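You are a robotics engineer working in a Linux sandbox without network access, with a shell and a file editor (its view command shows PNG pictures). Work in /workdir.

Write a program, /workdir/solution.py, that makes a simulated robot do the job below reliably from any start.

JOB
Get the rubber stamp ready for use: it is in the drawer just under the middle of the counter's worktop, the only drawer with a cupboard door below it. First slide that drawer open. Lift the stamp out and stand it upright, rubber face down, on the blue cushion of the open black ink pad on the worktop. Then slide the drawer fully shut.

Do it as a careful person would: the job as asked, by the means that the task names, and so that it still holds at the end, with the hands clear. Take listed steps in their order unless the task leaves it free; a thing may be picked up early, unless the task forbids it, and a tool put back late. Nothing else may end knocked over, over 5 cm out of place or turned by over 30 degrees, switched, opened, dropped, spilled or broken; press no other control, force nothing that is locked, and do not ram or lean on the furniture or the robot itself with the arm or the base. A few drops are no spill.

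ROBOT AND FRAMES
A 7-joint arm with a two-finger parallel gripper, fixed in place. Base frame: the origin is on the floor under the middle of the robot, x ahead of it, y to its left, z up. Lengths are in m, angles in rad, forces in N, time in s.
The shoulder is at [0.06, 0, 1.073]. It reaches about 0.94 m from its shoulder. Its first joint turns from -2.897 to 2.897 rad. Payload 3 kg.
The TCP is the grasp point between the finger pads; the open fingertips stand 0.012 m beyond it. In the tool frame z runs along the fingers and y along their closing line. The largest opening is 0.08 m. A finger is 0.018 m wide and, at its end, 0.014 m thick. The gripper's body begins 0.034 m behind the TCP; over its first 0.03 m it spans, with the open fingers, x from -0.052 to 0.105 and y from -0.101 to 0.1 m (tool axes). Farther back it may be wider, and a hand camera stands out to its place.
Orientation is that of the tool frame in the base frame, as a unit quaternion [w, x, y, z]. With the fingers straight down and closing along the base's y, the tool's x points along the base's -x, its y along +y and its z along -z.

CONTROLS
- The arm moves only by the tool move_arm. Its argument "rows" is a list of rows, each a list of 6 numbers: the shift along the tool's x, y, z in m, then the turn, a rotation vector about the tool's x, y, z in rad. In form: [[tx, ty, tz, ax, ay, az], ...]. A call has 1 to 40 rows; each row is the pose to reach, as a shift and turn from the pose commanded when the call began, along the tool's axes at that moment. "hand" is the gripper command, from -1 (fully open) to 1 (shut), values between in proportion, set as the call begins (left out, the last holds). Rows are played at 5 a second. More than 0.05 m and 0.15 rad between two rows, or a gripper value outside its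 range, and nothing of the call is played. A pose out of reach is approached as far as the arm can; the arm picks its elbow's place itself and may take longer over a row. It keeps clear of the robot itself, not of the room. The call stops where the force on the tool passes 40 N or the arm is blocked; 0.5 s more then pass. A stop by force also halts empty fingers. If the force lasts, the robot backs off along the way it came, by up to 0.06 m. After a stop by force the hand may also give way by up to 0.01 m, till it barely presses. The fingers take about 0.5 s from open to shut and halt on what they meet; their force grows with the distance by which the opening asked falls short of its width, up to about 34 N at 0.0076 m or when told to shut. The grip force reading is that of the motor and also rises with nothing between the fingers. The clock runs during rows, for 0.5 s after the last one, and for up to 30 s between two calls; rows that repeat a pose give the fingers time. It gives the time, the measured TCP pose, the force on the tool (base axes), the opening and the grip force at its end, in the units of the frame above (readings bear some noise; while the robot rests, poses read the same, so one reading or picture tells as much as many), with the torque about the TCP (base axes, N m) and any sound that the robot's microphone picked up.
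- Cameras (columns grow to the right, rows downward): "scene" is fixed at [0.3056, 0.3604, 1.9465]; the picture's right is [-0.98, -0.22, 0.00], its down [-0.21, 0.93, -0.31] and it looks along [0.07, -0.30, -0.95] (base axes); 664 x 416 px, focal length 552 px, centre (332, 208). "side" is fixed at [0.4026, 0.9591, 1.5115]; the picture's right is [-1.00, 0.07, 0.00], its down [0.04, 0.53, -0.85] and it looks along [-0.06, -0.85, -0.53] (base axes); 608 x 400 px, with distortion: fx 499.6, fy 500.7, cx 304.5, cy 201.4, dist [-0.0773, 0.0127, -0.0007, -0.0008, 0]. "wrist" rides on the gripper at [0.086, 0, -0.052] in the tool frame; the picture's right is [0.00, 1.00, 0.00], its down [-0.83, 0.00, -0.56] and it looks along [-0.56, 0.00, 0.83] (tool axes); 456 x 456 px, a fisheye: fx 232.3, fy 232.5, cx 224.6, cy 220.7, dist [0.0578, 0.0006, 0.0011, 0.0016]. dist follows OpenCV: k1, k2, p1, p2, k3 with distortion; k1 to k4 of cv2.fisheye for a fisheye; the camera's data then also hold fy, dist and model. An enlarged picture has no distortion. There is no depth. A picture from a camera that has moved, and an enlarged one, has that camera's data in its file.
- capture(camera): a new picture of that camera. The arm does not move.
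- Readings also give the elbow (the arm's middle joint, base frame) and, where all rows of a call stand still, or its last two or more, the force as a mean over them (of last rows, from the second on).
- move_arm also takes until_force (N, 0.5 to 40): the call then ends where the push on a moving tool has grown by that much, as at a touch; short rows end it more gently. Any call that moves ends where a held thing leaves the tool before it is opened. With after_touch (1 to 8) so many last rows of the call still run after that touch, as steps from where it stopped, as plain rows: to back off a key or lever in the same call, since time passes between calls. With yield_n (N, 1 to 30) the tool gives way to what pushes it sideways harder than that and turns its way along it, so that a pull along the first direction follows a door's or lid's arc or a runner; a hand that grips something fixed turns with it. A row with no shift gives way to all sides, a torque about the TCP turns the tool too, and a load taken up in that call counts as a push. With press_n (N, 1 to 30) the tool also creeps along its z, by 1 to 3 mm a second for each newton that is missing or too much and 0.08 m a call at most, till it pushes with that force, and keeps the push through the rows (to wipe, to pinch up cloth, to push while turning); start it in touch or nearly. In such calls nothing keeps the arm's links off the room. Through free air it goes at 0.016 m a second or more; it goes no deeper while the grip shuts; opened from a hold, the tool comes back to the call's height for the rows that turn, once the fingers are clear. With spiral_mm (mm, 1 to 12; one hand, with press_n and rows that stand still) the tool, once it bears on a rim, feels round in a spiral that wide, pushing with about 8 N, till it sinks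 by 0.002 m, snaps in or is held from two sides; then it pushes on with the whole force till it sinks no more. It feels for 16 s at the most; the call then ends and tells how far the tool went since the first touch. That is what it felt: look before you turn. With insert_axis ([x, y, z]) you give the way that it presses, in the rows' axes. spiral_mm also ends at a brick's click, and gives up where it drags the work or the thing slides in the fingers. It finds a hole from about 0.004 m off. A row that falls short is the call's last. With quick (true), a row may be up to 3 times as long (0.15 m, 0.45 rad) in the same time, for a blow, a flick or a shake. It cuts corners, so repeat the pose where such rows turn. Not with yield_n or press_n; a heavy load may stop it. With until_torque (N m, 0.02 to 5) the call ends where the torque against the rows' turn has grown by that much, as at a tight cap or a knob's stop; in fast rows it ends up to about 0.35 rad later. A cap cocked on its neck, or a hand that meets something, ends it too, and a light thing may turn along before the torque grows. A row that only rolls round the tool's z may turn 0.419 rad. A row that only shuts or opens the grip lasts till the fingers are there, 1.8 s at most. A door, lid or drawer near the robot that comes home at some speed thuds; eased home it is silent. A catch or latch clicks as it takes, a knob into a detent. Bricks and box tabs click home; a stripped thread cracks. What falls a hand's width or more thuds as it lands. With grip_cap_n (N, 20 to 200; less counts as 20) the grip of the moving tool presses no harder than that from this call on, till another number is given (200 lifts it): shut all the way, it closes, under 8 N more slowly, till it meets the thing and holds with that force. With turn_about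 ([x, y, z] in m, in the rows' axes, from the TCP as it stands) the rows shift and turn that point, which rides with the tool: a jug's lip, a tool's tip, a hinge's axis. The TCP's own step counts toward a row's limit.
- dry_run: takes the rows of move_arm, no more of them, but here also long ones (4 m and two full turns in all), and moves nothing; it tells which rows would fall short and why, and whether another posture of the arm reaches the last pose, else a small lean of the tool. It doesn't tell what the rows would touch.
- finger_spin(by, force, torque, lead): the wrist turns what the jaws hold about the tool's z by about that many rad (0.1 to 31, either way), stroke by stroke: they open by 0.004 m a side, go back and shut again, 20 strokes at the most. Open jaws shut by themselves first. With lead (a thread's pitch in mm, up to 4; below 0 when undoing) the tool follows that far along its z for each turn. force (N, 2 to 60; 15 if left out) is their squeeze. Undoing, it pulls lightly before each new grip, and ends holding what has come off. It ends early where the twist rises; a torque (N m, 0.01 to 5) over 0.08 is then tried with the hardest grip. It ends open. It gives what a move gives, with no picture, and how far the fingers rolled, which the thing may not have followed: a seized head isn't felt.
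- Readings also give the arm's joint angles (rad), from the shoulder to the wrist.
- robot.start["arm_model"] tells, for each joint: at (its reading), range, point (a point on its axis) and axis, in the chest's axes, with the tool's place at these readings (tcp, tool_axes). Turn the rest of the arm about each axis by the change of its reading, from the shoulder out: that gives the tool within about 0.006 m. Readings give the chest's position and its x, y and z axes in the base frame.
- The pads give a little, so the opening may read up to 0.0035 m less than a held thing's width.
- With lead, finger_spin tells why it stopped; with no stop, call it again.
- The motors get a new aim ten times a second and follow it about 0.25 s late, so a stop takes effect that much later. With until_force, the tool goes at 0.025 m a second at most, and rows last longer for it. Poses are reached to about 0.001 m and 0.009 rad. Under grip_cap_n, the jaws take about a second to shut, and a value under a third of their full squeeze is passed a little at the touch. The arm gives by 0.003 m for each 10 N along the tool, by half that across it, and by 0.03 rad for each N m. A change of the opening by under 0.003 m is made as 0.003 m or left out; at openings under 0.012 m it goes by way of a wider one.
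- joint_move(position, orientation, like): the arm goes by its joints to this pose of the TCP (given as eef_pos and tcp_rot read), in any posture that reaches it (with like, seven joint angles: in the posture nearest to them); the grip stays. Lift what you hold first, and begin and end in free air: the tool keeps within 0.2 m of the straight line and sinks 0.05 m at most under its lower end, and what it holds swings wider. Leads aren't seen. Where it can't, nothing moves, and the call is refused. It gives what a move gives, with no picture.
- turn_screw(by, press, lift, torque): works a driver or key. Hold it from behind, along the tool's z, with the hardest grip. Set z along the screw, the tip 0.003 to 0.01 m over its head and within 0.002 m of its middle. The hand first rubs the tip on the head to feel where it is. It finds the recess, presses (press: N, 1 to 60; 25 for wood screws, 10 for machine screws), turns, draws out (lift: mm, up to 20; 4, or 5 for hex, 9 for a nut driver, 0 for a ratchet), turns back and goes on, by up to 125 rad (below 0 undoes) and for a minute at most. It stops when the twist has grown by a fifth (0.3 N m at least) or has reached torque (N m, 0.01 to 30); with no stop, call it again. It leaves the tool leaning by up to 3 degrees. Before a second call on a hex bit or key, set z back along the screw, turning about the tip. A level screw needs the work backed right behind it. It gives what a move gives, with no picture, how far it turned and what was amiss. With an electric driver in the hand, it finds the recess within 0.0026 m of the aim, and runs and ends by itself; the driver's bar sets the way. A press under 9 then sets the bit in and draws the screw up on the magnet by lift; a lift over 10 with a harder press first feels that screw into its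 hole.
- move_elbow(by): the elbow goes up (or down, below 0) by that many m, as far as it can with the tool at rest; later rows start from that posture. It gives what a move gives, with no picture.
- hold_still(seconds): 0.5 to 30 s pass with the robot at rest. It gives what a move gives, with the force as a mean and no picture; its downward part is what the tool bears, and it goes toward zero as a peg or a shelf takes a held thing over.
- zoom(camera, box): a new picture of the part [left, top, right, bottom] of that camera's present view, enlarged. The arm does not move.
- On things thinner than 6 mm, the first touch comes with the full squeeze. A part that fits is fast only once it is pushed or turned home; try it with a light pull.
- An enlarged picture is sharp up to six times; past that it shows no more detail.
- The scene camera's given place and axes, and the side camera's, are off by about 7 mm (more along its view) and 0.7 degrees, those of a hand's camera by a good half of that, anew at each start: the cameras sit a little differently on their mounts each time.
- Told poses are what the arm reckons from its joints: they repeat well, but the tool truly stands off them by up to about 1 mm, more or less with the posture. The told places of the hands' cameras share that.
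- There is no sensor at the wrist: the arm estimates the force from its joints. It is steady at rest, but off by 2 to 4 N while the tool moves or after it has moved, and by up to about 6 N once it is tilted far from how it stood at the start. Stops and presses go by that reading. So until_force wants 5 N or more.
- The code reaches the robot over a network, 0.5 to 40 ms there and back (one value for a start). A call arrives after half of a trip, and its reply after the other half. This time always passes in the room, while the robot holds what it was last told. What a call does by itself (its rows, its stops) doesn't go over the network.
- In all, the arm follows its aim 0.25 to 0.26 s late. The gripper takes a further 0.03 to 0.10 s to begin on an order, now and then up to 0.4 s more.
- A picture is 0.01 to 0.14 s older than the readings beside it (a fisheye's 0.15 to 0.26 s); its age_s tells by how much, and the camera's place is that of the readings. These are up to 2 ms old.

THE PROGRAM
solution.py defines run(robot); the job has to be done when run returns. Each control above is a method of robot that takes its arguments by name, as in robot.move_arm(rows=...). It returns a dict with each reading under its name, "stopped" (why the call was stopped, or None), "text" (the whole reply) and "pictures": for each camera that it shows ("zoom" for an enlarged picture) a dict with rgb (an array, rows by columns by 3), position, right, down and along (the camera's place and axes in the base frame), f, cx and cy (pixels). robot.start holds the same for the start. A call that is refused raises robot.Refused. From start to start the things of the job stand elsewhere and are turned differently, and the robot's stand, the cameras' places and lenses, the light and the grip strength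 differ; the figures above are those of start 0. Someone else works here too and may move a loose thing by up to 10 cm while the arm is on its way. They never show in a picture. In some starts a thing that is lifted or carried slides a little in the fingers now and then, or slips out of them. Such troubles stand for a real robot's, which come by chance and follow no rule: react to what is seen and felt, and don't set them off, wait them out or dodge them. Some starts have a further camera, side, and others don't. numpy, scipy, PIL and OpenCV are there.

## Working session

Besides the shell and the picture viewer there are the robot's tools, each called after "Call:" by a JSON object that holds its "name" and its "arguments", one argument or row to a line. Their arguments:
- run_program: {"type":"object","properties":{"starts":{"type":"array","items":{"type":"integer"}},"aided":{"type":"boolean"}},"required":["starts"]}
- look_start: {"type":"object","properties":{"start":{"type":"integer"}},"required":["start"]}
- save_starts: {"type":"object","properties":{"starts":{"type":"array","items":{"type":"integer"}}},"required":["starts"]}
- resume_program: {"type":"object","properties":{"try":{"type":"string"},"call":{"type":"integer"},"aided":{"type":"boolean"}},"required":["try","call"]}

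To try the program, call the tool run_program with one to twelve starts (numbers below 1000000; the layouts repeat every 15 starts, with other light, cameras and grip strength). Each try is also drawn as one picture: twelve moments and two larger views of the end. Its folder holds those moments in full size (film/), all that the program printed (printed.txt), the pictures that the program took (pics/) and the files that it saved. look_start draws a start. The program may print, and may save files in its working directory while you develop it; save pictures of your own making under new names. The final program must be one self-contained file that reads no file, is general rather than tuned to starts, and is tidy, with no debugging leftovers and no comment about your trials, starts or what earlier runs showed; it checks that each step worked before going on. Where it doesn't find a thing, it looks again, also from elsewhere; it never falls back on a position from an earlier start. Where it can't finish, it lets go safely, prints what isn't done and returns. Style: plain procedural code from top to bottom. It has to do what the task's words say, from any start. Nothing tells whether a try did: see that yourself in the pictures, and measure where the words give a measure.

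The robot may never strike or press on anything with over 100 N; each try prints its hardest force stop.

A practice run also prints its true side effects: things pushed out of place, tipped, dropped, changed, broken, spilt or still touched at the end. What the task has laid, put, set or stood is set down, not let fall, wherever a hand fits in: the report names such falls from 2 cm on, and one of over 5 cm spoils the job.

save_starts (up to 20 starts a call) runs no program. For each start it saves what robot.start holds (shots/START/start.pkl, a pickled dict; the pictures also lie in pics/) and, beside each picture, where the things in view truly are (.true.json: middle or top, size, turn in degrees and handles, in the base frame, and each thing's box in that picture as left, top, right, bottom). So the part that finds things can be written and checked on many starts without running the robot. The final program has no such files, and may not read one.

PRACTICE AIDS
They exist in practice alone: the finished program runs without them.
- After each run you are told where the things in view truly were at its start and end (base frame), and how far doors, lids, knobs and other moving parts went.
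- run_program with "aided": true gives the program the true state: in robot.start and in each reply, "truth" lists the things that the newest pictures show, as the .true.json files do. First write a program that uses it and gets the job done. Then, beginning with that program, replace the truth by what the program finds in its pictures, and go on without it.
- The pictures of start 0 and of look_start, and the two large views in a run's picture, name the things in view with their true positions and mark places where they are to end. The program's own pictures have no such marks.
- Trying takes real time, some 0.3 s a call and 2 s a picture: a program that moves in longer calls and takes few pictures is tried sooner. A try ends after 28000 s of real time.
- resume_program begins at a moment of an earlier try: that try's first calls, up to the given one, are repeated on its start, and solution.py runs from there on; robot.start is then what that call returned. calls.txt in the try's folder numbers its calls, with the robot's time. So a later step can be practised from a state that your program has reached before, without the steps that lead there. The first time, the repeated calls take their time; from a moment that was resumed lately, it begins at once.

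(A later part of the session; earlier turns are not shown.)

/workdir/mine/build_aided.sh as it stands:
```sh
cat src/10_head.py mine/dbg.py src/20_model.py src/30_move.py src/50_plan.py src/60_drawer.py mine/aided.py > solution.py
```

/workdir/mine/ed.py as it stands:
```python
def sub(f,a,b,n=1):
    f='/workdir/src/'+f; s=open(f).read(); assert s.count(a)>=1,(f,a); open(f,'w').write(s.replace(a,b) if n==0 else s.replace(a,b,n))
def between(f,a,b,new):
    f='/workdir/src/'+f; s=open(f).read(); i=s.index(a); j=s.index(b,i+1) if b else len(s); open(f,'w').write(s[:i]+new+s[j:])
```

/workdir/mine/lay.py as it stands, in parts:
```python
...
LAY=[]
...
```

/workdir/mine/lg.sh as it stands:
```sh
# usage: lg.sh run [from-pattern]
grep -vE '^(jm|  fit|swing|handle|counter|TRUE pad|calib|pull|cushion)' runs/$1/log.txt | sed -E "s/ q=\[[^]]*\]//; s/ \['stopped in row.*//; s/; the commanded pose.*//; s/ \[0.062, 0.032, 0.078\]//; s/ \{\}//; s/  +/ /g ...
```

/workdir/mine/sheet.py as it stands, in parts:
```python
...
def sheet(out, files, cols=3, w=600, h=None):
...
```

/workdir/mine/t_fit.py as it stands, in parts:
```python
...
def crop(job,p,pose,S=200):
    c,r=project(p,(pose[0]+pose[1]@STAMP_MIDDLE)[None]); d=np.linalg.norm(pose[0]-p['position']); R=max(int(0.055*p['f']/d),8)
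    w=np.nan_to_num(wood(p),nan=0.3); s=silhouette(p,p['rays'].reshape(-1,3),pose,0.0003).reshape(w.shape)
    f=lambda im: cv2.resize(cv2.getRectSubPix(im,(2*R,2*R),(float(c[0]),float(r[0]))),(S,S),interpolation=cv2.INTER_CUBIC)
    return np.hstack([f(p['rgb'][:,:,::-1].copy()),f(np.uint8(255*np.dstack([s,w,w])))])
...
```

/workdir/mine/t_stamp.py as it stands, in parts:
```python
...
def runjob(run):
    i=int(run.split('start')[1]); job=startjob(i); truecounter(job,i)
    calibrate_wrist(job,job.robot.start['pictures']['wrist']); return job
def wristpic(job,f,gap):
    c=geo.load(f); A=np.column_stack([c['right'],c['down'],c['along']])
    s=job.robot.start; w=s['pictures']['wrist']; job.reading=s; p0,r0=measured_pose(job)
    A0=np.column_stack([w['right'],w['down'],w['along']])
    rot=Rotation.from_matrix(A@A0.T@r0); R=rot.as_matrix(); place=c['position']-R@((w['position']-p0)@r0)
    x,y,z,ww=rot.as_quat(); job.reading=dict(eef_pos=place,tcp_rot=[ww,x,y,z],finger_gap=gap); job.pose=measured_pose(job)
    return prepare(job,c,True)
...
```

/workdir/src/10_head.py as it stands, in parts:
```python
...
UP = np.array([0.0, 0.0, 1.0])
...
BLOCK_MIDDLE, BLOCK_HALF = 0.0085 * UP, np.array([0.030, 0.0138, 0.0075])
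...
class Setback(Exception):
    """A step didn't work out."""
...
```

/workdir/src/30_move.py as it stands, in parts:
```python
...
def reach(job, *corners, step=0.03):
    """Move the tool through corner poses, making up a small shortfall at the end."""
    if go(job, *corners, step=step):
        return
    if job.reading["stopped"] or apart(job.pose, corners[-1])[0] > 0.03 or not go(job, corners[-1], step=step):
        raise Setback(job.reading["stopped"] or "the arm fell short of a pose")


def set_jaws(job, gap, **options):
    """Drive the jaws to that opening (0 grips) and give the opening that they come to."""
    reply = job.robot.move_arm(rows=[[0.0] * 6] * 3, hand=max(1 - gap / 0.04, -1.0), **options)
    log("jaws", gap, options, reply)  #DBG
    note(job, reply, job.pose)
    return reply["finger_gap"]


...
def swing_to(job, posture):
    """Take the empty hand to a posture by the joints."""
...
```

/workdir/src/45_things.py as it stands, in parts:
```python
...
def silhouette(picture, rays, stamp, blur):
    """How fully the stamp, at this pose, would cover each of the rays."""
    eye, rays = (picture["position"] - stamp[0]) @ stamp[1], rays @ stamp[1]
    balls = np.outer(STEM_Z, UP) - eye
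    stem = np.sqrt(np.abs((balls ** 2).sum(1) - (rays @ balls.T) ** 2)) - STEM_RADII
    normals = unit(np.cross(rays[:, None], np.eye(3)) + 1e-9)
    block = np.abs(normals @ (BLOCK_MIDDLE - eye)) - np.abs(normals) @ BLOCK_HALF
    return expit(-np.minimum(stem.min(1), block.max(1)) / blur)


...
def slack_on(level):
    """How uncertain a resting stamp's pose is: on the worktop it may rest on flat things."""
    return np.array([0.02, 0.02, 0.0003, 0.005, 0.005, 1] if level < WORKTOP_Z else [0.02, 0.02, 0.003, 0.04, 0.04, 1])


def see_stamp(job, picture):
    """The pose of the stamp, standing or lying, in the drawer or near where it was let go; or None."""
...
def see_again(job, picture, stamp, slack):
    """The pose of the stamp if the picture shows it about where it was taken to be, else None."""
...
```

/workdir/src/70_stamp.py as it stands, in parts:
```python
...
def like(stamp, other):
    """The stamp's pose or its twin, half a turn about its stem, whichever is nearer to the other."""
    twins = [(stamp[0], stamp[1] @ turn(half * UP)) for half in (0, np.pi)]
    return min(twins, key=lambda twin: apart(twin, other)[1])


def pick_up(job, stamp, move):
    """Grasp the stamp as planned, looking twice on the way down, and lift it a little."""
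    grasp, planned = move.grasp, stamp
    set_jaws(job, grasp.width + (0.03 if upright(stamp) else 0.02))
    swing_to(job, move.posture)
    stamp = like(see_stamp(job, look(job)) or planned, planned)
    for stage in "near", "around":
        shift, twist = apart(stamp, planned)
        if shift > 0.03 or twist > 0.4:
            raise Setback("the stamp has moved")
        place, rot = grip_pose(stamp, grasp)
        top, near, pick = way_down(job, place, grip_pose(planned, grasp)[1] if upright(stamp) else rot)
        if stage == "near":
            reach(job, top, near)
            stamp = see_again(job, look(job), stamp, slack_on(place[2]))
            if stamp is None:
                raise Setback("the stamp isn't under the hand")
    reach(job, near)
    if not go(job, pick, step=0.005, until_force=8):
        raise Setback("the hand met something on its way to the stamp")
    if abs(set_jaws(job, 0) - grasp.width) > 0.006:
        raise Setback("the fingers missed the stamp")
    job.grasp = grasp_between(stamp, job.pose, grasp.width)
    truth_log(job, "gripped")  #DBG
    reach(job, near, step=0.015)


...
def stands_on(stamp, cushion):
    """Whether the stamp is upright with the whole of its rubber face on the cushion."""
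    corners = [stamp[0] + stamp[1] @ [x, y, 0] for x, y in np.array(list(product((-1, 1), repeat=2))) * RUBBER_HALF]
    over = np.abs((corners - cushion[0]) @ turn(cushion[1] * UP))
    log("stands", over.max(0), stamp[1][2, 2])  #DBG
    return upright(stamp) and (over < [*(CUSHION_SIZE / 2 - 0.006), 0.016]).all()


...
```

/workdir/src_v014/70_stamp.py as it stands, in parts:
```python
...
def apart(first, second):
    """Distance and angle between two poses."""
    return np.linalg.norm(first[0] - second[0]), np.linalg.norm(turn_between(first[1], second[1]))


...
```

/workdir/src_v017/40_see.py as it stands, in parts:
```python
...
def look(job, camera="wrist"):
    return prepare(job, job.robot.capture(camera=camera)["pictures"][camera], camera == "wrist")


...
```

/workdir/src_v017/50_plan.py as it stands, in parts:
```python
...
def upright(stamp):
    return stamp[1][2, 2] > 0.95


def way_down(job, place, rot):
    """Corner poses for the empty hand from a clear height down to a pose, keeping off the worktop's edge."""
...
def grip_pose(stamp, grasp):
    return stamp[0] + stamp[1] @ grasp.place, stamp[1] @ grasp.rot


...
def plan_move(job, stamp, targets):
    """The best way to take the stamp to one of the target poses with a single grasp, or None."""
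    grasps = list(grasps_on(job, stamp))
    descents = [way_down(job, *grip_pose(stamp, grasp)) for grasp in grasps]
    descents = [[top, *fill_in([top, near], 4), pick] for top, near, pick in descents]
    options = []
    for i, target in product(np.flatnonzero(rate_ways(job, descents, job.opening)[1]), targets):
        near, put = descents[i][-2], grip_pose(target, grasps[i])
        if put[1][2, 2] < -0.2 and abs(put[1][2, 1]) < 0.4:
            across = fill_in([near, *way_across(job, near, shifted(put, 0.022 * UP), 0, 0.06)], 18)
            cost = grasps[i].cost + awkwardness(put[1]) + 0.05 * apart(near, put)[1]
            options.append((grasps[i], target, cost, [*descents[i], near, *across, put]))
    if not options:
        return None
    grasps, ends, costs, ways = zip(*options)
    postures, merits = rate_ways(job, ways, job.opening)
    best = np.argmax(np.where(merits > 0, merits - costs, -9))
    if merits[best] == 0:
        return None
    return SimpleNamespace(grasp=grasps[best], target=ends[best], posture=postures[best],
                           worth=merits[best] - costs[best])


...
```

View /workdir/runs/018_start41/film.png

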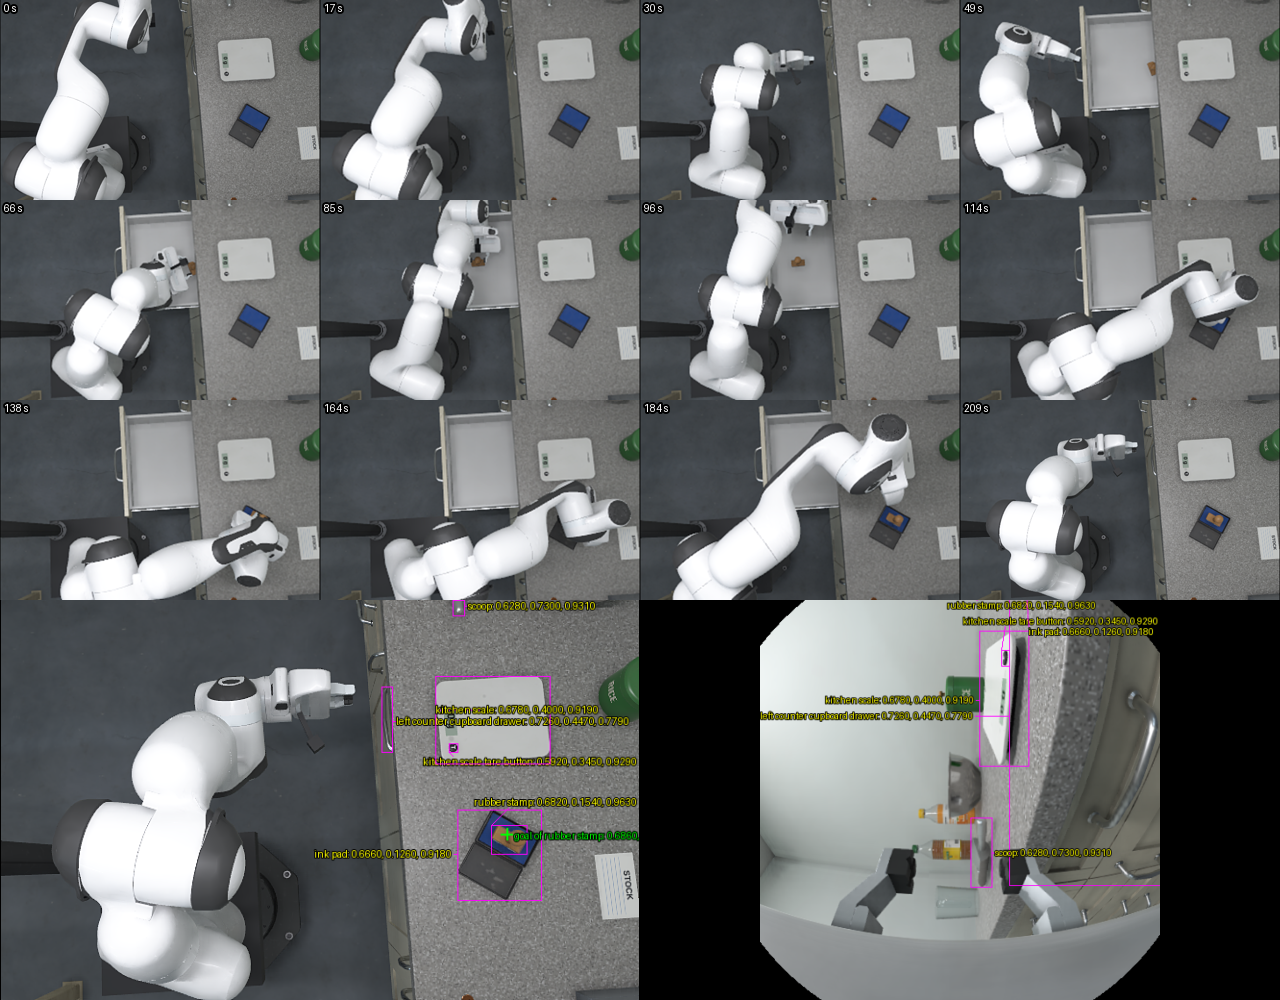

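```bash
cd /workdir; for r in runs/018_start*; do echo "== $r"; grep -E '^(again|TRUE down|TRUE gripped|cushion|TRUE pad)' $r/log.txt | tail -11 | grep -vE 'TRUE pad.*None' | sed -E 's/\[0.062, 0.032, 0.078\]//; s/\(array.*//; s/  +/ /g' | cut -c1-130 | tail -6; done; sh mine/lg.sh 018_start41 190 | awk '/left the tool/{f=1} f' | head -42
```

```text
== runs/018_start33
TRUE gripped [0.415, 0.448, 0.799] [[0.415, 0.448, 0.82]] -119.0000 0 knob in tool [4.458 0.683 3.942]
again [ 0.476 0.006 -0.914] 0.0647 0.8929
cushion [0.753 0.004 0.924] 0.3000 1.0060
TRUE down [0.752, 0.009, 0.964] [[0.752, 0.007, 0.986]] -176.0000 4 knob in tool [1.723 0.992 2.598]
cushion [0.753 0.003 0.924] 0.3000 1.0072
TRUE pad [0.754, 0.004, 0.924] -179.0000 
== runs/018_start34
TRUE gripped [0.545, -0.209, 0.799] [[0.545, -0.209, 0.82]] -13.0000 0 knob in tool [ 2.319 -0.473 4. ]
again [ 0.197 0.987 -0.963] 0.0136 0.8836
cushion [ 0.008 -0.626 0.924] -75.4000 1.0048
TRUE down [0.01, -0.626, 0.963] [[0.009, -0.626, 0.985]] -75.0000 1 knob in tool [0.925 0.011 4.812]
cushion [ 0.007 -0.624 0.924] -75.4000 0.9973
TRUE pad [0.009, -0.626, 0.924] -76.0000 
== runs/018_start35
TRUE gripped [0.206, 0.62, 0.799] [[0.206, 0.62, 0.82]] -19.0000 0 knob in tool [ 2.014 -0.281 3.992]
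again [-0.091 0.358 -2.354] 0.0390 0.9306
cushion [0.619 0.236 0.924] -22.4000 1.0022
TRUE down [0.618, 0.237, 0.963] [[0.618, 0.237, 0.985]] -22.0000 0 knob in tool [0.751 0.028 4.032]
cushion [0.621 0.236 0.924] -21.4000 1.0021
TRUE pad [0.621, 0.238, 0.924] -21.0000 
== runs/018_start36
TRUE gripped [0.486, 0.176, 0.799] [[0.486, 0.176, 0.82]] -103.0000 0 knob in tool [3.699 0.596 4.04 ]
again [ 0.463 -1.415 -0.896] 0.0219 0.9421
cushion [ 0.687 -0.177 0.924] -53.3000 1.0029
TRUE down [0.69, -0.177, 0.963] [[0.69, -0.177, 0.985]] -52.0000 0 knob in tool [ 3.94 -1.153 3.841]
cushion [ 0.687 -0.178 0.924] -53.3000 0.9899
TRUE pad [0.688, -0.177, 0.924] -53.0000 
== runs/018_start37
TRUE gripped [0.316, 0.683, 0.799] [[0.316, 0.683, 0.82]] -127.0000 0 knob in tool [ 4.288 -0.074 0.748]
again [-2.403 -1.149 -0.592] 0.0363 0.9245
cushion [0.942 0.09 0.924] -8.2000 0.9792
TRUE down [0.941, 0.089, 0.963] [[0.941, 0.089, 0.985]] 171.0000 0 knob in tool [4.621 0.232 0.505]
cushion [0.943 0.09 0.924] -8.2000 0.9953
TRUE pad [0.943, 0.091, 0.924] -8.0000 
== runs/018_start38
TRUE gripped [0.307, 0.365, 0.799] [[0.307, 0.365, 0.82]] -11.0000 0 knob in tool [-1.271 0.064 3.66 ]
again [ 0.564 -1.834 -0.125] 0.0274 0.9401
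cushion [0.866 0.204 0.924] 71.6000 0.9436
TRUE down [0.866, 0.207, 0.963] [[0.866, 0.207, 0.985]] 72.0000 1 knob in tool [-1.167 0.092 3.669]
cushion [0.866 0.203 0.924] 70.6000 0.9922
TRUE pad [0.866, 0.205, 0.924] 71.0000 
== runs/018_start39
TRUE gripped [0.26, 0.474, 0.799] [[0.26, 0.474, 0.82]] 61.0000 0 knob in tool [ 2.047 -0.038 4.021]
again [-0.813 0.513 -2.067] 0.0117 0.9413
cushion [0.67 0.42 0.924] -6.2000 0.9916
TRUE down [0.669, 0.421, 0.963] [[0.669, 0.421, 0.985]] -6.0000 1 knob in tool [3.113 0.305 3.642]
cushion [0.673 0.421 0.924] -5.2000 0.9927
TRUE pad [0.673, 0.421, 0.924] 174.0000 
== runs/018_start40
TRUE gripped [0.214, 0.408, 0.799] [[0.214, 0.408, 0.82]] -8.0000 0 knob in tool [0.504 0.462 3.739]
again [-1.31 1.663 -0.761] 0.0429 0.8813
cushion [0.719 0.07 0.924] -26.3000 1.0076
TRUE down [0.722, 0.069, 0.963] [[0.722, 0.069, 0.985]] -26.0000 0 knob in tool [ 0.264 -0.089 3.288]
cushion [0.717 0.072 0.924] -27.3000 0.9962
TRUE pad [0.718, 0.07, 0.924] 153.0000 
== runs/018_start41
TRUE gripped [0.685, 0.157, 0.963] [[0.685, 0.157, 0.985]] -33.0000 0 knob in tool [ 4.114 -0.693 2.639]
again [-0.84 -0.278 -1.76 ] 0.0142 0.9323
cushion [0.686 0.155 0.924] -34.2000 0.9890
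TRUE down [0.682, 0.155, 0.963] [[0.682, 0.155, 0.985]] -34.0000 1 knob in tool [ 5.359 -0.557 2.575]
cushion [0.687 0.156 0.924] -34.2000 0.9961
TRUE pad [0.686, 0.156, 0.924] 146.0000 
== runs/018_start42
TRUE gripped [0.188, 0.566, 0.799] [[0.188, 0.566, 0.82]] -107.0000 0 knob in tool [ 3.175 -0.335 2.978]
again [ 0.418 0.837 -0.579] 0.0030 0.9295
cushion [0.837 0.22 0.924] -7.3000 0.9970
TRUE down [0.837, 0.217, 0.963] [[0.837, 0.217, 0.985]] 172.0000 0 knob in tool [ 1.88 -0.449 2.505]
cushion [0.838 0.22 0.924] -7.3000 0.9993
TRUE pad [0.838, 0.219, 0.924] 172.0000 
== runs/018_start43
TRUE gripped [0.202, 0.676, 0.799] [[0.202, 0.676, 0.82]] -162.0000 0 knob in tool [ 4.289 -0.766 1.45 ]
again [-0.416 -0.614 -0.22 ] 0.0395 0.9324
cushion [0.642 0.591 0.924] 61.2000 1.0070
TRUE down [0.643, 0.587, 0.963] [[0.643, 0.587, 0.985]] -119.0000 0 knob in tool [ 4.515 -0.16 1.326]
cushion [0.643 0.589 0.924] 60.2000 0.9950
TRUE pad [0.643, 0.587, 0.924] 61.0000 
== runs/018_start44
TRUE gripped [0.263, 0.424, 0.799] [[0.263, 0.424, 0.82]] -43.0000 0 knob in tool [4.632 0.432 3.959]
again [-0.578 -1.27 -2.925] 0.0602 0.9168
cushion [0.57 0.308 0.924] -27.1000 1.0028
TRUE down [0.571, 0.303, 0.964] [[0.571, 0.304, 0.985]] -24.0000 2 knob in tool [5.304 0.729 4.182]
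cushion [0.571 0.309 0.924] -27.1000 0.9946
TRUE pad [0.572, 0.307, 0.924] 153.0000 
go [0.683 0.16 1.011] -> t=114.2 [0.6517, 0.2241, 1.0108] F=[-0.7, -0.3, 0.4] gap=0.0 stopped in row 30: the held thing left the tool
jaws 0.0500 -> t=115.7 [0.6518, 0.224, 1.0105] F=[-0.8, -0.2, 0.2] gap=0.0503 
go [0.652 0.224 1.051] -> t=116.8 [0.6516, 0.224, 1.0506] F=[-1.0, -0.7, -0.2] gap=0.0503 
go [0.652 0.224 1.07 ] -> t=117.5 [0.6513, 0.224, 1.0704] F=[-0.5, -0.2, -0.5] gap=0.0503 
stamp [0.665 0.283 0.926] [-0.018 1. 0.002] -178.9964 0.9211
TRUE round [0.666, 0.262, 0.926] [[0.665, 0.283, 0.926]] 1.0000 89 knob in tool [ 18.497 57.897 143.769]
stands [0.077 0.06 0.016] 0.0024
MOVE [ 0.206 -0.291 0.924] 1.0000 -0.0946 0.0300 [ 0.771 0.721 -0.223 1.06 -0.41 1.736 -1.006]
jaws 0.0500 -> t=120.3 [0.6514, 0.2241, 1.0702] F=[-0.6, -0.1, -0.5] gap=0.0503 
stamp [0.666 0.285 0.927] [-0.015 1. -0.008] -179.1289 0.9235
go [0.666 0.311 0.961] -> t=127.5 [0.6651, 0.3116, 0.9619] F=[-1.5, -1.9, 0.5] gap=0.0503 
again [-1.15 -1.118 -0.536] 0.0073 0.9336
go [0.664 0.31 0.961] -> t=128.4 [0.6639, 0.3102, 0.9617] F=[-2.9, -1.8, 0.7] gap=0.0503 
go [0.665 0.285 0.93 ] {'until_force': 8} -> t=130.7 [0.6644, 0.2855, 0.9301] F=[0.2, -1.7, 0.1] gap=0.0503 
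jaws 0 -> t=132.0 [0.6644, 0.2853, 0.93] F=[0.1, -1.7, 0.4] gap=0.03 
TRUE gripped [0.665, 0.261, 0.926] [[0.665, 0.283, 0.926]] 2.0000 89 knob in tool [-0.409 -0.089 4.271]
go [0.664 0.31 0.961] -> t=133.2 [0.6633, 0.3099, 0.9617] F=[-1.6, -1.8, 0.7] gap=0.03 
carry 0 [0.535 0.535 0.535 0.535 0.535 0.535 0.535 0.535 0.535]
go [0.684 0.153 1.008] -> t=137.8 [0.6837, 0.1531, 1.0084] F=[-0.8, 0.2, -0.3] gap=0.0296 
again [1.736 2.092 0.896] 0.1175 0.8880
go [0.681 0.154 0.998] -> t=139.7 [0.6807, 0.1545, 0.9985] F=[-0.6, -0.6, 0.1] gap=0.0296 
go [0.681 0.154 0.978] {'until_force': 6} -> t=143.4 [0.6811, 0.1539, 0.9876] F=[-1.5, -0.7, 1.5] gap=0.0296 stopped in row 16: the force on the tool changed by as much as was asked
setdown [ 0. -0. 0.002]
TRUE down [0.684, 0.157, 0.964] [[0.683, 0.156, 0.986]] -33.0000 2 knob in tool [-0.84 -0.435 3.112]
jaws 0.0500 -> t=144.7 [0.6811, 0.154, 0.9876] F=[-1.6, -0.2, 0.7] gap=0.0496 
go [0.666 0.13 1.016] -> t=145.8 [0.6654, 0.1298, 1.0153] F=[-1.0, -0.4, -0.1] gap=0.0496 
go [0.666 0.13 1.07 ] -> t=146.9 [0.6651, 0.1298, 1.0696] F=[0.5, -0.6, -0.4] gap=0.0496 
stamp [0.692 0.169 0.983] [-0.002 -0.022 1. ] -33.5896 0.8123
TRUE round [0.685, 0.158, 0.963] [[0.685, 0.158, 0.985]] -33.0000 0 knob in tool [36.585 -2.865 83.902]
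stands [0.03 0.028 0.003] 0.9998
MOVE [ 0.206 -0.289 0.924] 1.0000 0.9922 0.0300 [ 0.255 0.327 0.008 1.631 -0.003 1.183 0.267]
jaws 0.0600 -> t=153.4 [0.6652, 0.1298, 1.0694] F=[0.6, -0.6, -0.4] gap=0.0596 
stamp [0.686 0.157 0.983] [-0.005 0.003 1. ] 146.8095 0.9458
go [0.686 0.158 1.027] -> t=160.9 [0.6869, 0.1571, 1.0278] F=[-1.7, -0.8, -0.5] gap=0.0596 
again [3.024 0.158 0.191] 0.0164 0.9272
go [0.689 0.158 1.028] -> t=161.8 [0.6891, 0.1572, 1.0269] F=[-1.6, -0.9, -1.1] gap=0.0596 
go [0.689 0.158 0.988] {'until_force': 8} -> t=164.1 [0.69, 0.1574, 0.9873] F=[0.1, 0.5, 0.8] gap=0.0596 
jaws 0 -> t=165.4 [0.69, 0.1574, 0.9874] F=[0.0, 0.4, 1.0] gap=0.03 
TRUE gripped [0.685, 0.157, 0.963] [[0.685, 0.157, 0.985]] -33.0000 0 knob in tool [ 4.114 -0.693 2.639]
go [0.689 0.158 1.028] -> t=166.5 [0.6897, 0.1573, 1.0274] F=[-1.0, -1.2, -1.4] gap=0.03 
carry 0 [1. 1. 1. 1. 1. 1. 1. 1. 1.]
go [0.686 0.158 1.011] -> t=167.5 [0.6861, 0.158, 1.0104] F=[-1.2, 0.1, 0.4] gap=0.03 
```

```bash
cd /workdir; for b in 016 017 018; do echo $b; cat runs/${b}_start*/log.txt | grep '^TRUE gripped' | grep -E ' [0-3] \[0.062' | sed -E 's/.*knob in tool \[ *//; s/\]//' | awk '{x+=$1;y+=$2;z+=$3;xx+=$1*$1;n++} END{print n, x/n, sqrt(xx/n-(x/n)^2), y/n, z/n}';  cat runs/${b}_start*/log.txt | grep '^TRUE down' | sed -E 's/ \[0.062.*//' | awk '{printf "%s ", $NF} END{print ""}'; done; ls runs/018_start41/pics/*wrist.png | tr '\n' ' '; grep -n "" runs/018_start41/calls.txt | sed -n '78,100p' | cut -c1-110
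```

```text
016
9 0.845222 1.9292 0.081 3.30244
0 2 0 1 0 0 1 0 
017
13 -0.119154 1.95555 0.00615385 3.58131
0 0 1 2 2 0 1 1 0 93 89 4 0 3 7 
018
16 2.42588 2.2554 -0.118125 3.00419
1 4 1 0 0 0 1 1 1 0 1 2 1 0 0 2 
runs/018_start41/pics/000_wrist.png runs/018_start41/pics/004_wrist.png runs/018_start41/pics/008_wrist.png runs/018_start41/pics/012_wrist.png runs/018_start41/pics/028_wrist.png runs/018_start41/pics/034_wrist.png runs/018_start41/pics/035_wrist.png runs/018_start41/pics/037_wrist.png runs/018_start41/pics/044_wrist.png runs/018_start41/pics/047_wrist.png runs/018_start41/pics/051_wrist.png runs/018_start41/pics/056_wrist.png runs/018_start41/pics/059_wrist.png runs/018_start41/pics/064_wrist.png runs/018_start41/pics/065_wrist.png runs/018_start41/pics/066_wrist.png runs/018_start41/pics/074_wrist.png runs/018_start41/pics/077_wrist.png runs/018_start41/pics/081_wrist.png runs/018_start41/pics/089_wrist.png runs/018_start41/pics/090_wrist.png runs/018_start41/pics/091_wrist.png runs/018_start41/pics/098_wrist.png runs/018_start41/pics/101_wrist.png runs/018_start41/pics/105_wrist.png runs/018_start41/pics/109_wrist.png runs/018_start41/pics/112_wrist.png runs/018_start41/pics/117_wrist.png runs/018_start41/pics/118_wrist.png runs/018_start41/pics/119_wrist.png runs/018_start41/pics/126_wrist.png runs/018_start41/pics/128_wrist.png runs/018_start41/pics/133_wrist.png runs/018_start41/pics/136_wrist.png runs/018_start41/pics/140_wrist.png runs/018_start41/pics/144_wrist.png runs/018_start41/pics/145_wrist.png runs/018_start41/pics/146_wrist.png 78:78 125.7 s joint_move
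79:79 125.7 s capture
80:80 127.5 s move_arm
81:81 127.5 s capture
82:82 128.4 s move_arm
83:83 130.7 s move_arm
84:84 132.0 s move_arm
85:85 132.0 s capture
86:86 133.2 s move_arm
87:87 137.8 s move_arm
88:88 137.8 s capture
89:89 139.7 s move_arm
90:90 143.4 s move_arm
91:91 143.4 s capture
92:92 144.7 s move_arm
93:93 145.8 s move_arm
94:94 146.9 s move_arm
95:95 146.9 s capture
96:96 148.1 s capture
97:97 148.6 s capture
98:98 153.4 s move_arm
99:99 155.2 s joint_move
100:100 156.9 s joint_move
```

```bash
cd /workdir; cat > /tmp/e.py <<'EOF'
exec(open('/workdir/mine/ed.py').read())
sub('45_things.py','''    """How fully the stamp, at this pose, would cover each of the rays."""
''','''    """How fully the stamp, at this pose, would cover each of the rays; rubber that faces down is too dark to show."""
    unseen = 0.002 * abs(stamp[1][2, 2]) * UP
''')
sub('45_things.py','np.abs(normals @ (BLOCK_MIDDLE - eye)) - np.abs(normals) @ BLOCK_HALF','np.abs(normals @ (BLOCK_MIDDLE + unseen - eye)) - np.abs(normals) @ (BLOCK_HALF - unseen)')
EOF
python3 /tmp/e.py; cat > /tmp/t.py <<'EOF'
exec(open('mine/t_fit.py').read().split("if __name__=='__main__':\n  ims")[0])
run='runs/018_start41'; job=runjob(run); job.opening=0.35; job.stamp_near=np.array([.68,.15,.98]); job.cushion=(np.array([.686,.156,.924]),0)
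ims=[]
for n in ('098','109'):
    p=wristpic(job,f'{run}/pics/{n}_wrist.png',0.0496); log=print
    pose=see_stamp(job,p); ims+= [crop(job,p,pose,300), np.hstack([cv2.resize(p['rgb'][:,:,::-1],(300,300))]*2)]
sheet('/tmp/o.png',ims,2,600,300)
EOF
python3 /tmp/t.py
```

```text
  fit 1 0.91 [0.666 0.248 0.973] [ 0.005 -0.106  0.994] 0.5005658739074983
  fit 1 0.91 [0.666 0.285 0.927] [-0.015  1.    -0.007] 0.9234724190152173
  fit 1 0.91 [0.666 0.284 0.929] [-0.01   0.96  -0.281] 0.728170128814758
stamp [0.666 0.285 0.927] [-0.015  1.    -0.007] -179.12773927664102 0.9234724190152173
stamp None None None 0.65Traceback (most recent call last):
  File "/tmp/t.py", line 6, in <module>
    pose=see_stamp(job,p); ims+= [crop(job,p,pose,300), np.hstack([cv2.resize(p['rgb'][:,:,::-1],(300,300))]*2)]
                                  ~~~~^^^^^^^^^^^^^^^^
  File "<string>", line 4, in crop
TypeError: 'NoneType' object is not subscriptable
```

View /tmp/o.png

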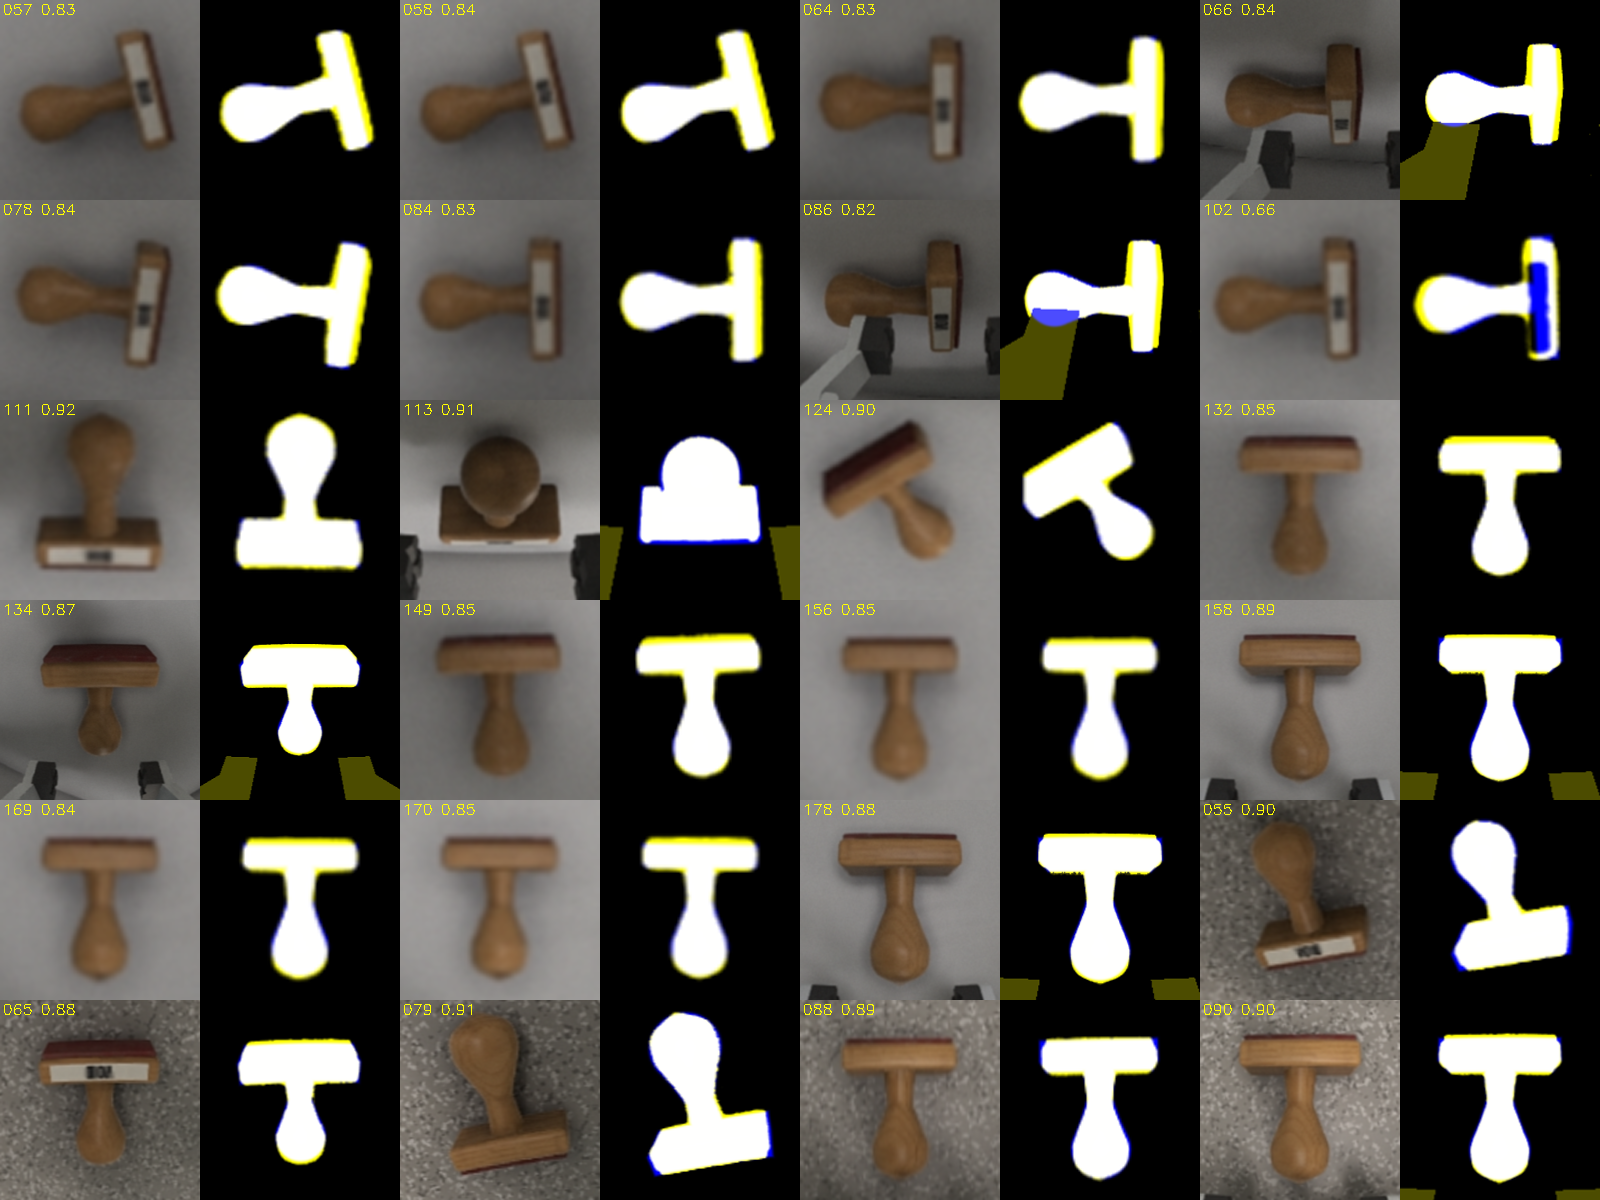

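```bash
cd /workdir; sed -i "s/('098','109')/('117','126')/" /tmp/t.py; python3 /tmp/t.py
```

```text
  fit 1 0.91 [0.694 0.172 0.981] [0.036 0.038 0.999] 0.8514005341113526
  fit 1 0.91 [0.727 0.219 0.93 ] [0.579 0.809 0.097] 0.5738201306592975
  fit 1 0.91 [0.691 0.167 0.932] [-0.535 -0.767 -0.354] 0.5910372391687676
  fit 1 0.924 [0.691 0.167 0.984] [0.014 0.004 1.   ] 0.8617287302541744
  fit 1 0.924 [0.721 0.212 0.939] [0.569 0.816 0.104] 0.5999444347324389
  fit 1 0.924 [0.686 0.159 0.939] [-0.532 -0.786 -0.314] 0.6092071673622703
stamp [0.691 0.167 0.984] [0.014 0.004 1.   ] -32.80816742678494 0.8617287302541744
  fit 1 0.91 [0.691 0.157 0.976] [0.05  0.001 0.999] 0.9348406042937965
  fit 1 0.91 [0.673 0.168 0.924] [-0.924  0.379  0.052] 0.6759467165051829
  fit 1 0.91 [0.723 0.148 0.929] [ 0.893 -0.275 -0.357] 0.8204666289112135
  fit 1 0.924 [0.686 0.158 0.984] [0.004 0.002 1.   ] 0.9461834819327407
  fit 1 0.924 [0.669 0.168 0.935] [-0.926  0.37   0.079] 0.6716210553966878
  fit 1 0.924 [0.719 0.149 0.939] [ 0.894 -0.259 -0.366] 0.8316358114167118
stamp [0.686 0.158 0.984] [0.004 0.002 1.   ] 146.75701667829847 0.9461834819327407
```

View /tmp/o.png

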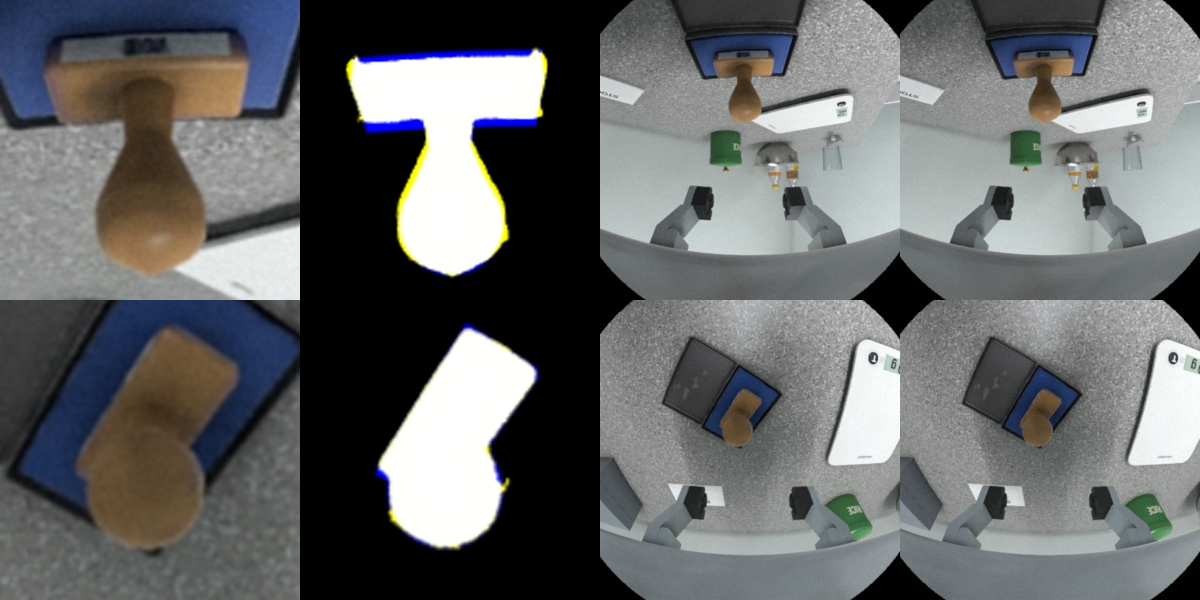

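```bash
cd /workdir; cat > /tmp/e.py <<'EOF'
exec(open('/workdir/mine/ed.py').read())
sub('70_stamp.py','''def pick_up(job, stamp, move):
    """Grasp the stamp as planned, looking twice on the way down, and lift it a little."""
    grasp, planned = move.grasp, stamp
    set_jaws(job, grasp.width + (0.03 if upright(stamp) else 0.02))
    swing_to(job, move.posture)
    stamp = like(see_stamp(job, look(job)) or planned, planned)
    for stage in "near", "around":
        shift, twist = apart(stamp, planned)
        if shift > 0.03 or twist > 0.4:
            raise Setback("the stamp has moved")
        place, rot = grip_pose(stamp, grasp)
        top, near, pick = way_down(job, place, grip_pose(planned, grasp)[1] if upright(stamp) else rot)
        if stage == "near":
            reach(job, top, near)
            stamp = see_again(job, look(job), stamp, slack_on(place[2]))
            if stamp is None:
                raise Setback("the stamp isn't under the hand")
    reach(job, near)
''','''def hover_over_stamp(job, move):
    """Take the open hand to where the move begins, and give the stamp's pose as seen from there."""
    set_jaws(job, move.grasp.width + (0.03 if upright(move.stamp) else 0.02))
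    swing_to(job, move.posture)
    return like(see_stamp(job, look(job)) or move.stamp, move.stamp)


def way_to_stamp(job, stamp, move):
    """Corner poses down to the planned grasp, on the stamp as it is seen now."""
    shift, twist = apart(stamp, move.stamp)
    if shift > 0.03 or twist > 0.4:
        raise Setback("the stamp has moved")
    place, rot = grip_pose(stamp, move.grasp)
    return way_down(job, place, grip_pose(move.stamp, move.grasp)[1] if upright(stamp) else rot)


def pick_up(job, stamp, move):
    """Grasp the stamp as planned, after a last look from close by, and lift it a little."""
    grasp = move.grasp
    top, near, pick = way_to_stamp(job, stamp, move)
    reach(job, top, near)
    stamp = see_again(job, look(job), stamp, slack_on(pick[0][2]))
    if stamp is None:
        raise Setback("the stamp isn't under the hand")
    _, near, pick = way_to_stamp(job, stamp, move)
    reach(job, near)
''')
sub('70_stamp.py','''            pick_up(job, stamp, move)
''','''            stamp = hover_over_stamp(job, move)
            if stands_on(stamp, job.cushion):
                return
            pick_up(job, stamp, move)
''')
sub('50_plan.py','''    return SimpleNamespace(grasp=grasps[best], target=ends[best], posture=postures[best],
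''','''    return SimpleNamespace(stamp=stamp, grasp=grasps[best], target=ends[best], posture=postures[best],
''')
EOF
python3 /tmp/e.py; sh mine/build.sh; python3 - <<'EOF'
import sys; sys.path.insert(0,'/workdir/mine')
from lay import LAY
import numpy as np
np.set_printoptions(precision=3,suppress=True,linewidth=200)
print(LAY[0].keys())
for i in range(15):
    L=LAY[i]; A=np.column_stack([L['n'],L['v'],[0,0,1]]); o=L['h']*[1,1,0]
    print(i,'head %.0f'%np.degrees(np.arctan2(L['n'][1],L['n'][0])),'robot uv',(-o@A)[:2],'pad uv',((L['pad']-o)@A)[:2])
EOF
cat runs/01[678]_start*/log.txt | grep -A4 '^slide 0.[34]' >/dev/null; for r in runs/018_start*; do grep -m1 '^TRUE round' $r/log.txt | cut -c1-40; done | tr '\n' ';'
```

```text
dict_keys(['h', 'n', 'v', 'pad', 'yaw'])
0 head -0 robot uv [-0.628 -0.297] pad uv [ 0.109 -0.35 ]
1 head -45 robot uv [-0.478 -0.547] pad uv [ 0.073 -0.241]
2 head -0 robot uv [-0.478 -0.548] pad uv [ 0.258 -0.354]
3 head -0 robot uv [-0.578 -0.448] pad uv [ 0.176 -0.444]
4 head -90 robot uv [-0.478 -0.498] pad uv [ 0.148 -0.489]
5 head -0 robot uv [-0.428 -0.598] pad uv [ 0.191 -0.36 ]
6 head -0 robot uv [-0.628 -0.297] pad uv [ 0.06  -0.474]
7 head -0 robot uv [-0.528 -0.548] pad uv [ 0.416 -0.457]
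8 head -0 robot uv [-0.578 -0.447] pad uv [ 0.288 -0.242]
9 head 45 robot uv [-0.678 -0.148] pad uv [ 0.095 -0.325]
10 head -0 robot uv [-0.528 -0.497] pad uv [ 0.19  -0.427]
11 head -0 robot uv [-0.478 -0.447] pad uv [ 0.208 -0.285]
12 head -0 robot uv [-0.428 -0.597] pad uv [ 0.41  -0.378]
13 head 45 robot uv [-0.678 -0.248] pad uv [ 0.192 -0.288]
14 head -0 robot uv [-0.478 -0.548] pad uv [ 0.093 -0.241]
TRUE round [0.518, 0.568, 0.798] [[0.518;TRUE round [0.545, -0.209, 0.798] [[0.54;TRUE round [0.207, 0.62, 0.798] [[0.207,;TRUE round [0.486, 0.176, 0.798] [[0.486;TRUE round [0.317, 0.683, 0.798] [[0.317;TRUE round [0.307, 0.365, 0.798] [[0.307;TRUE round [0.415, 0.496, 0.798] [[0.415;TRUE round [0.215, 0.408, 0.798] [[0.215;TRUE round [0.479, 0.412, 0.798] [[0.479;TRUE round [0.187, 0.566, 0.798] [[0.187;TRUE round [0.201, 0.676, 0.798] [[0.201;TRUE round [0.264, 0.424, 0.798] [[0.264;
```

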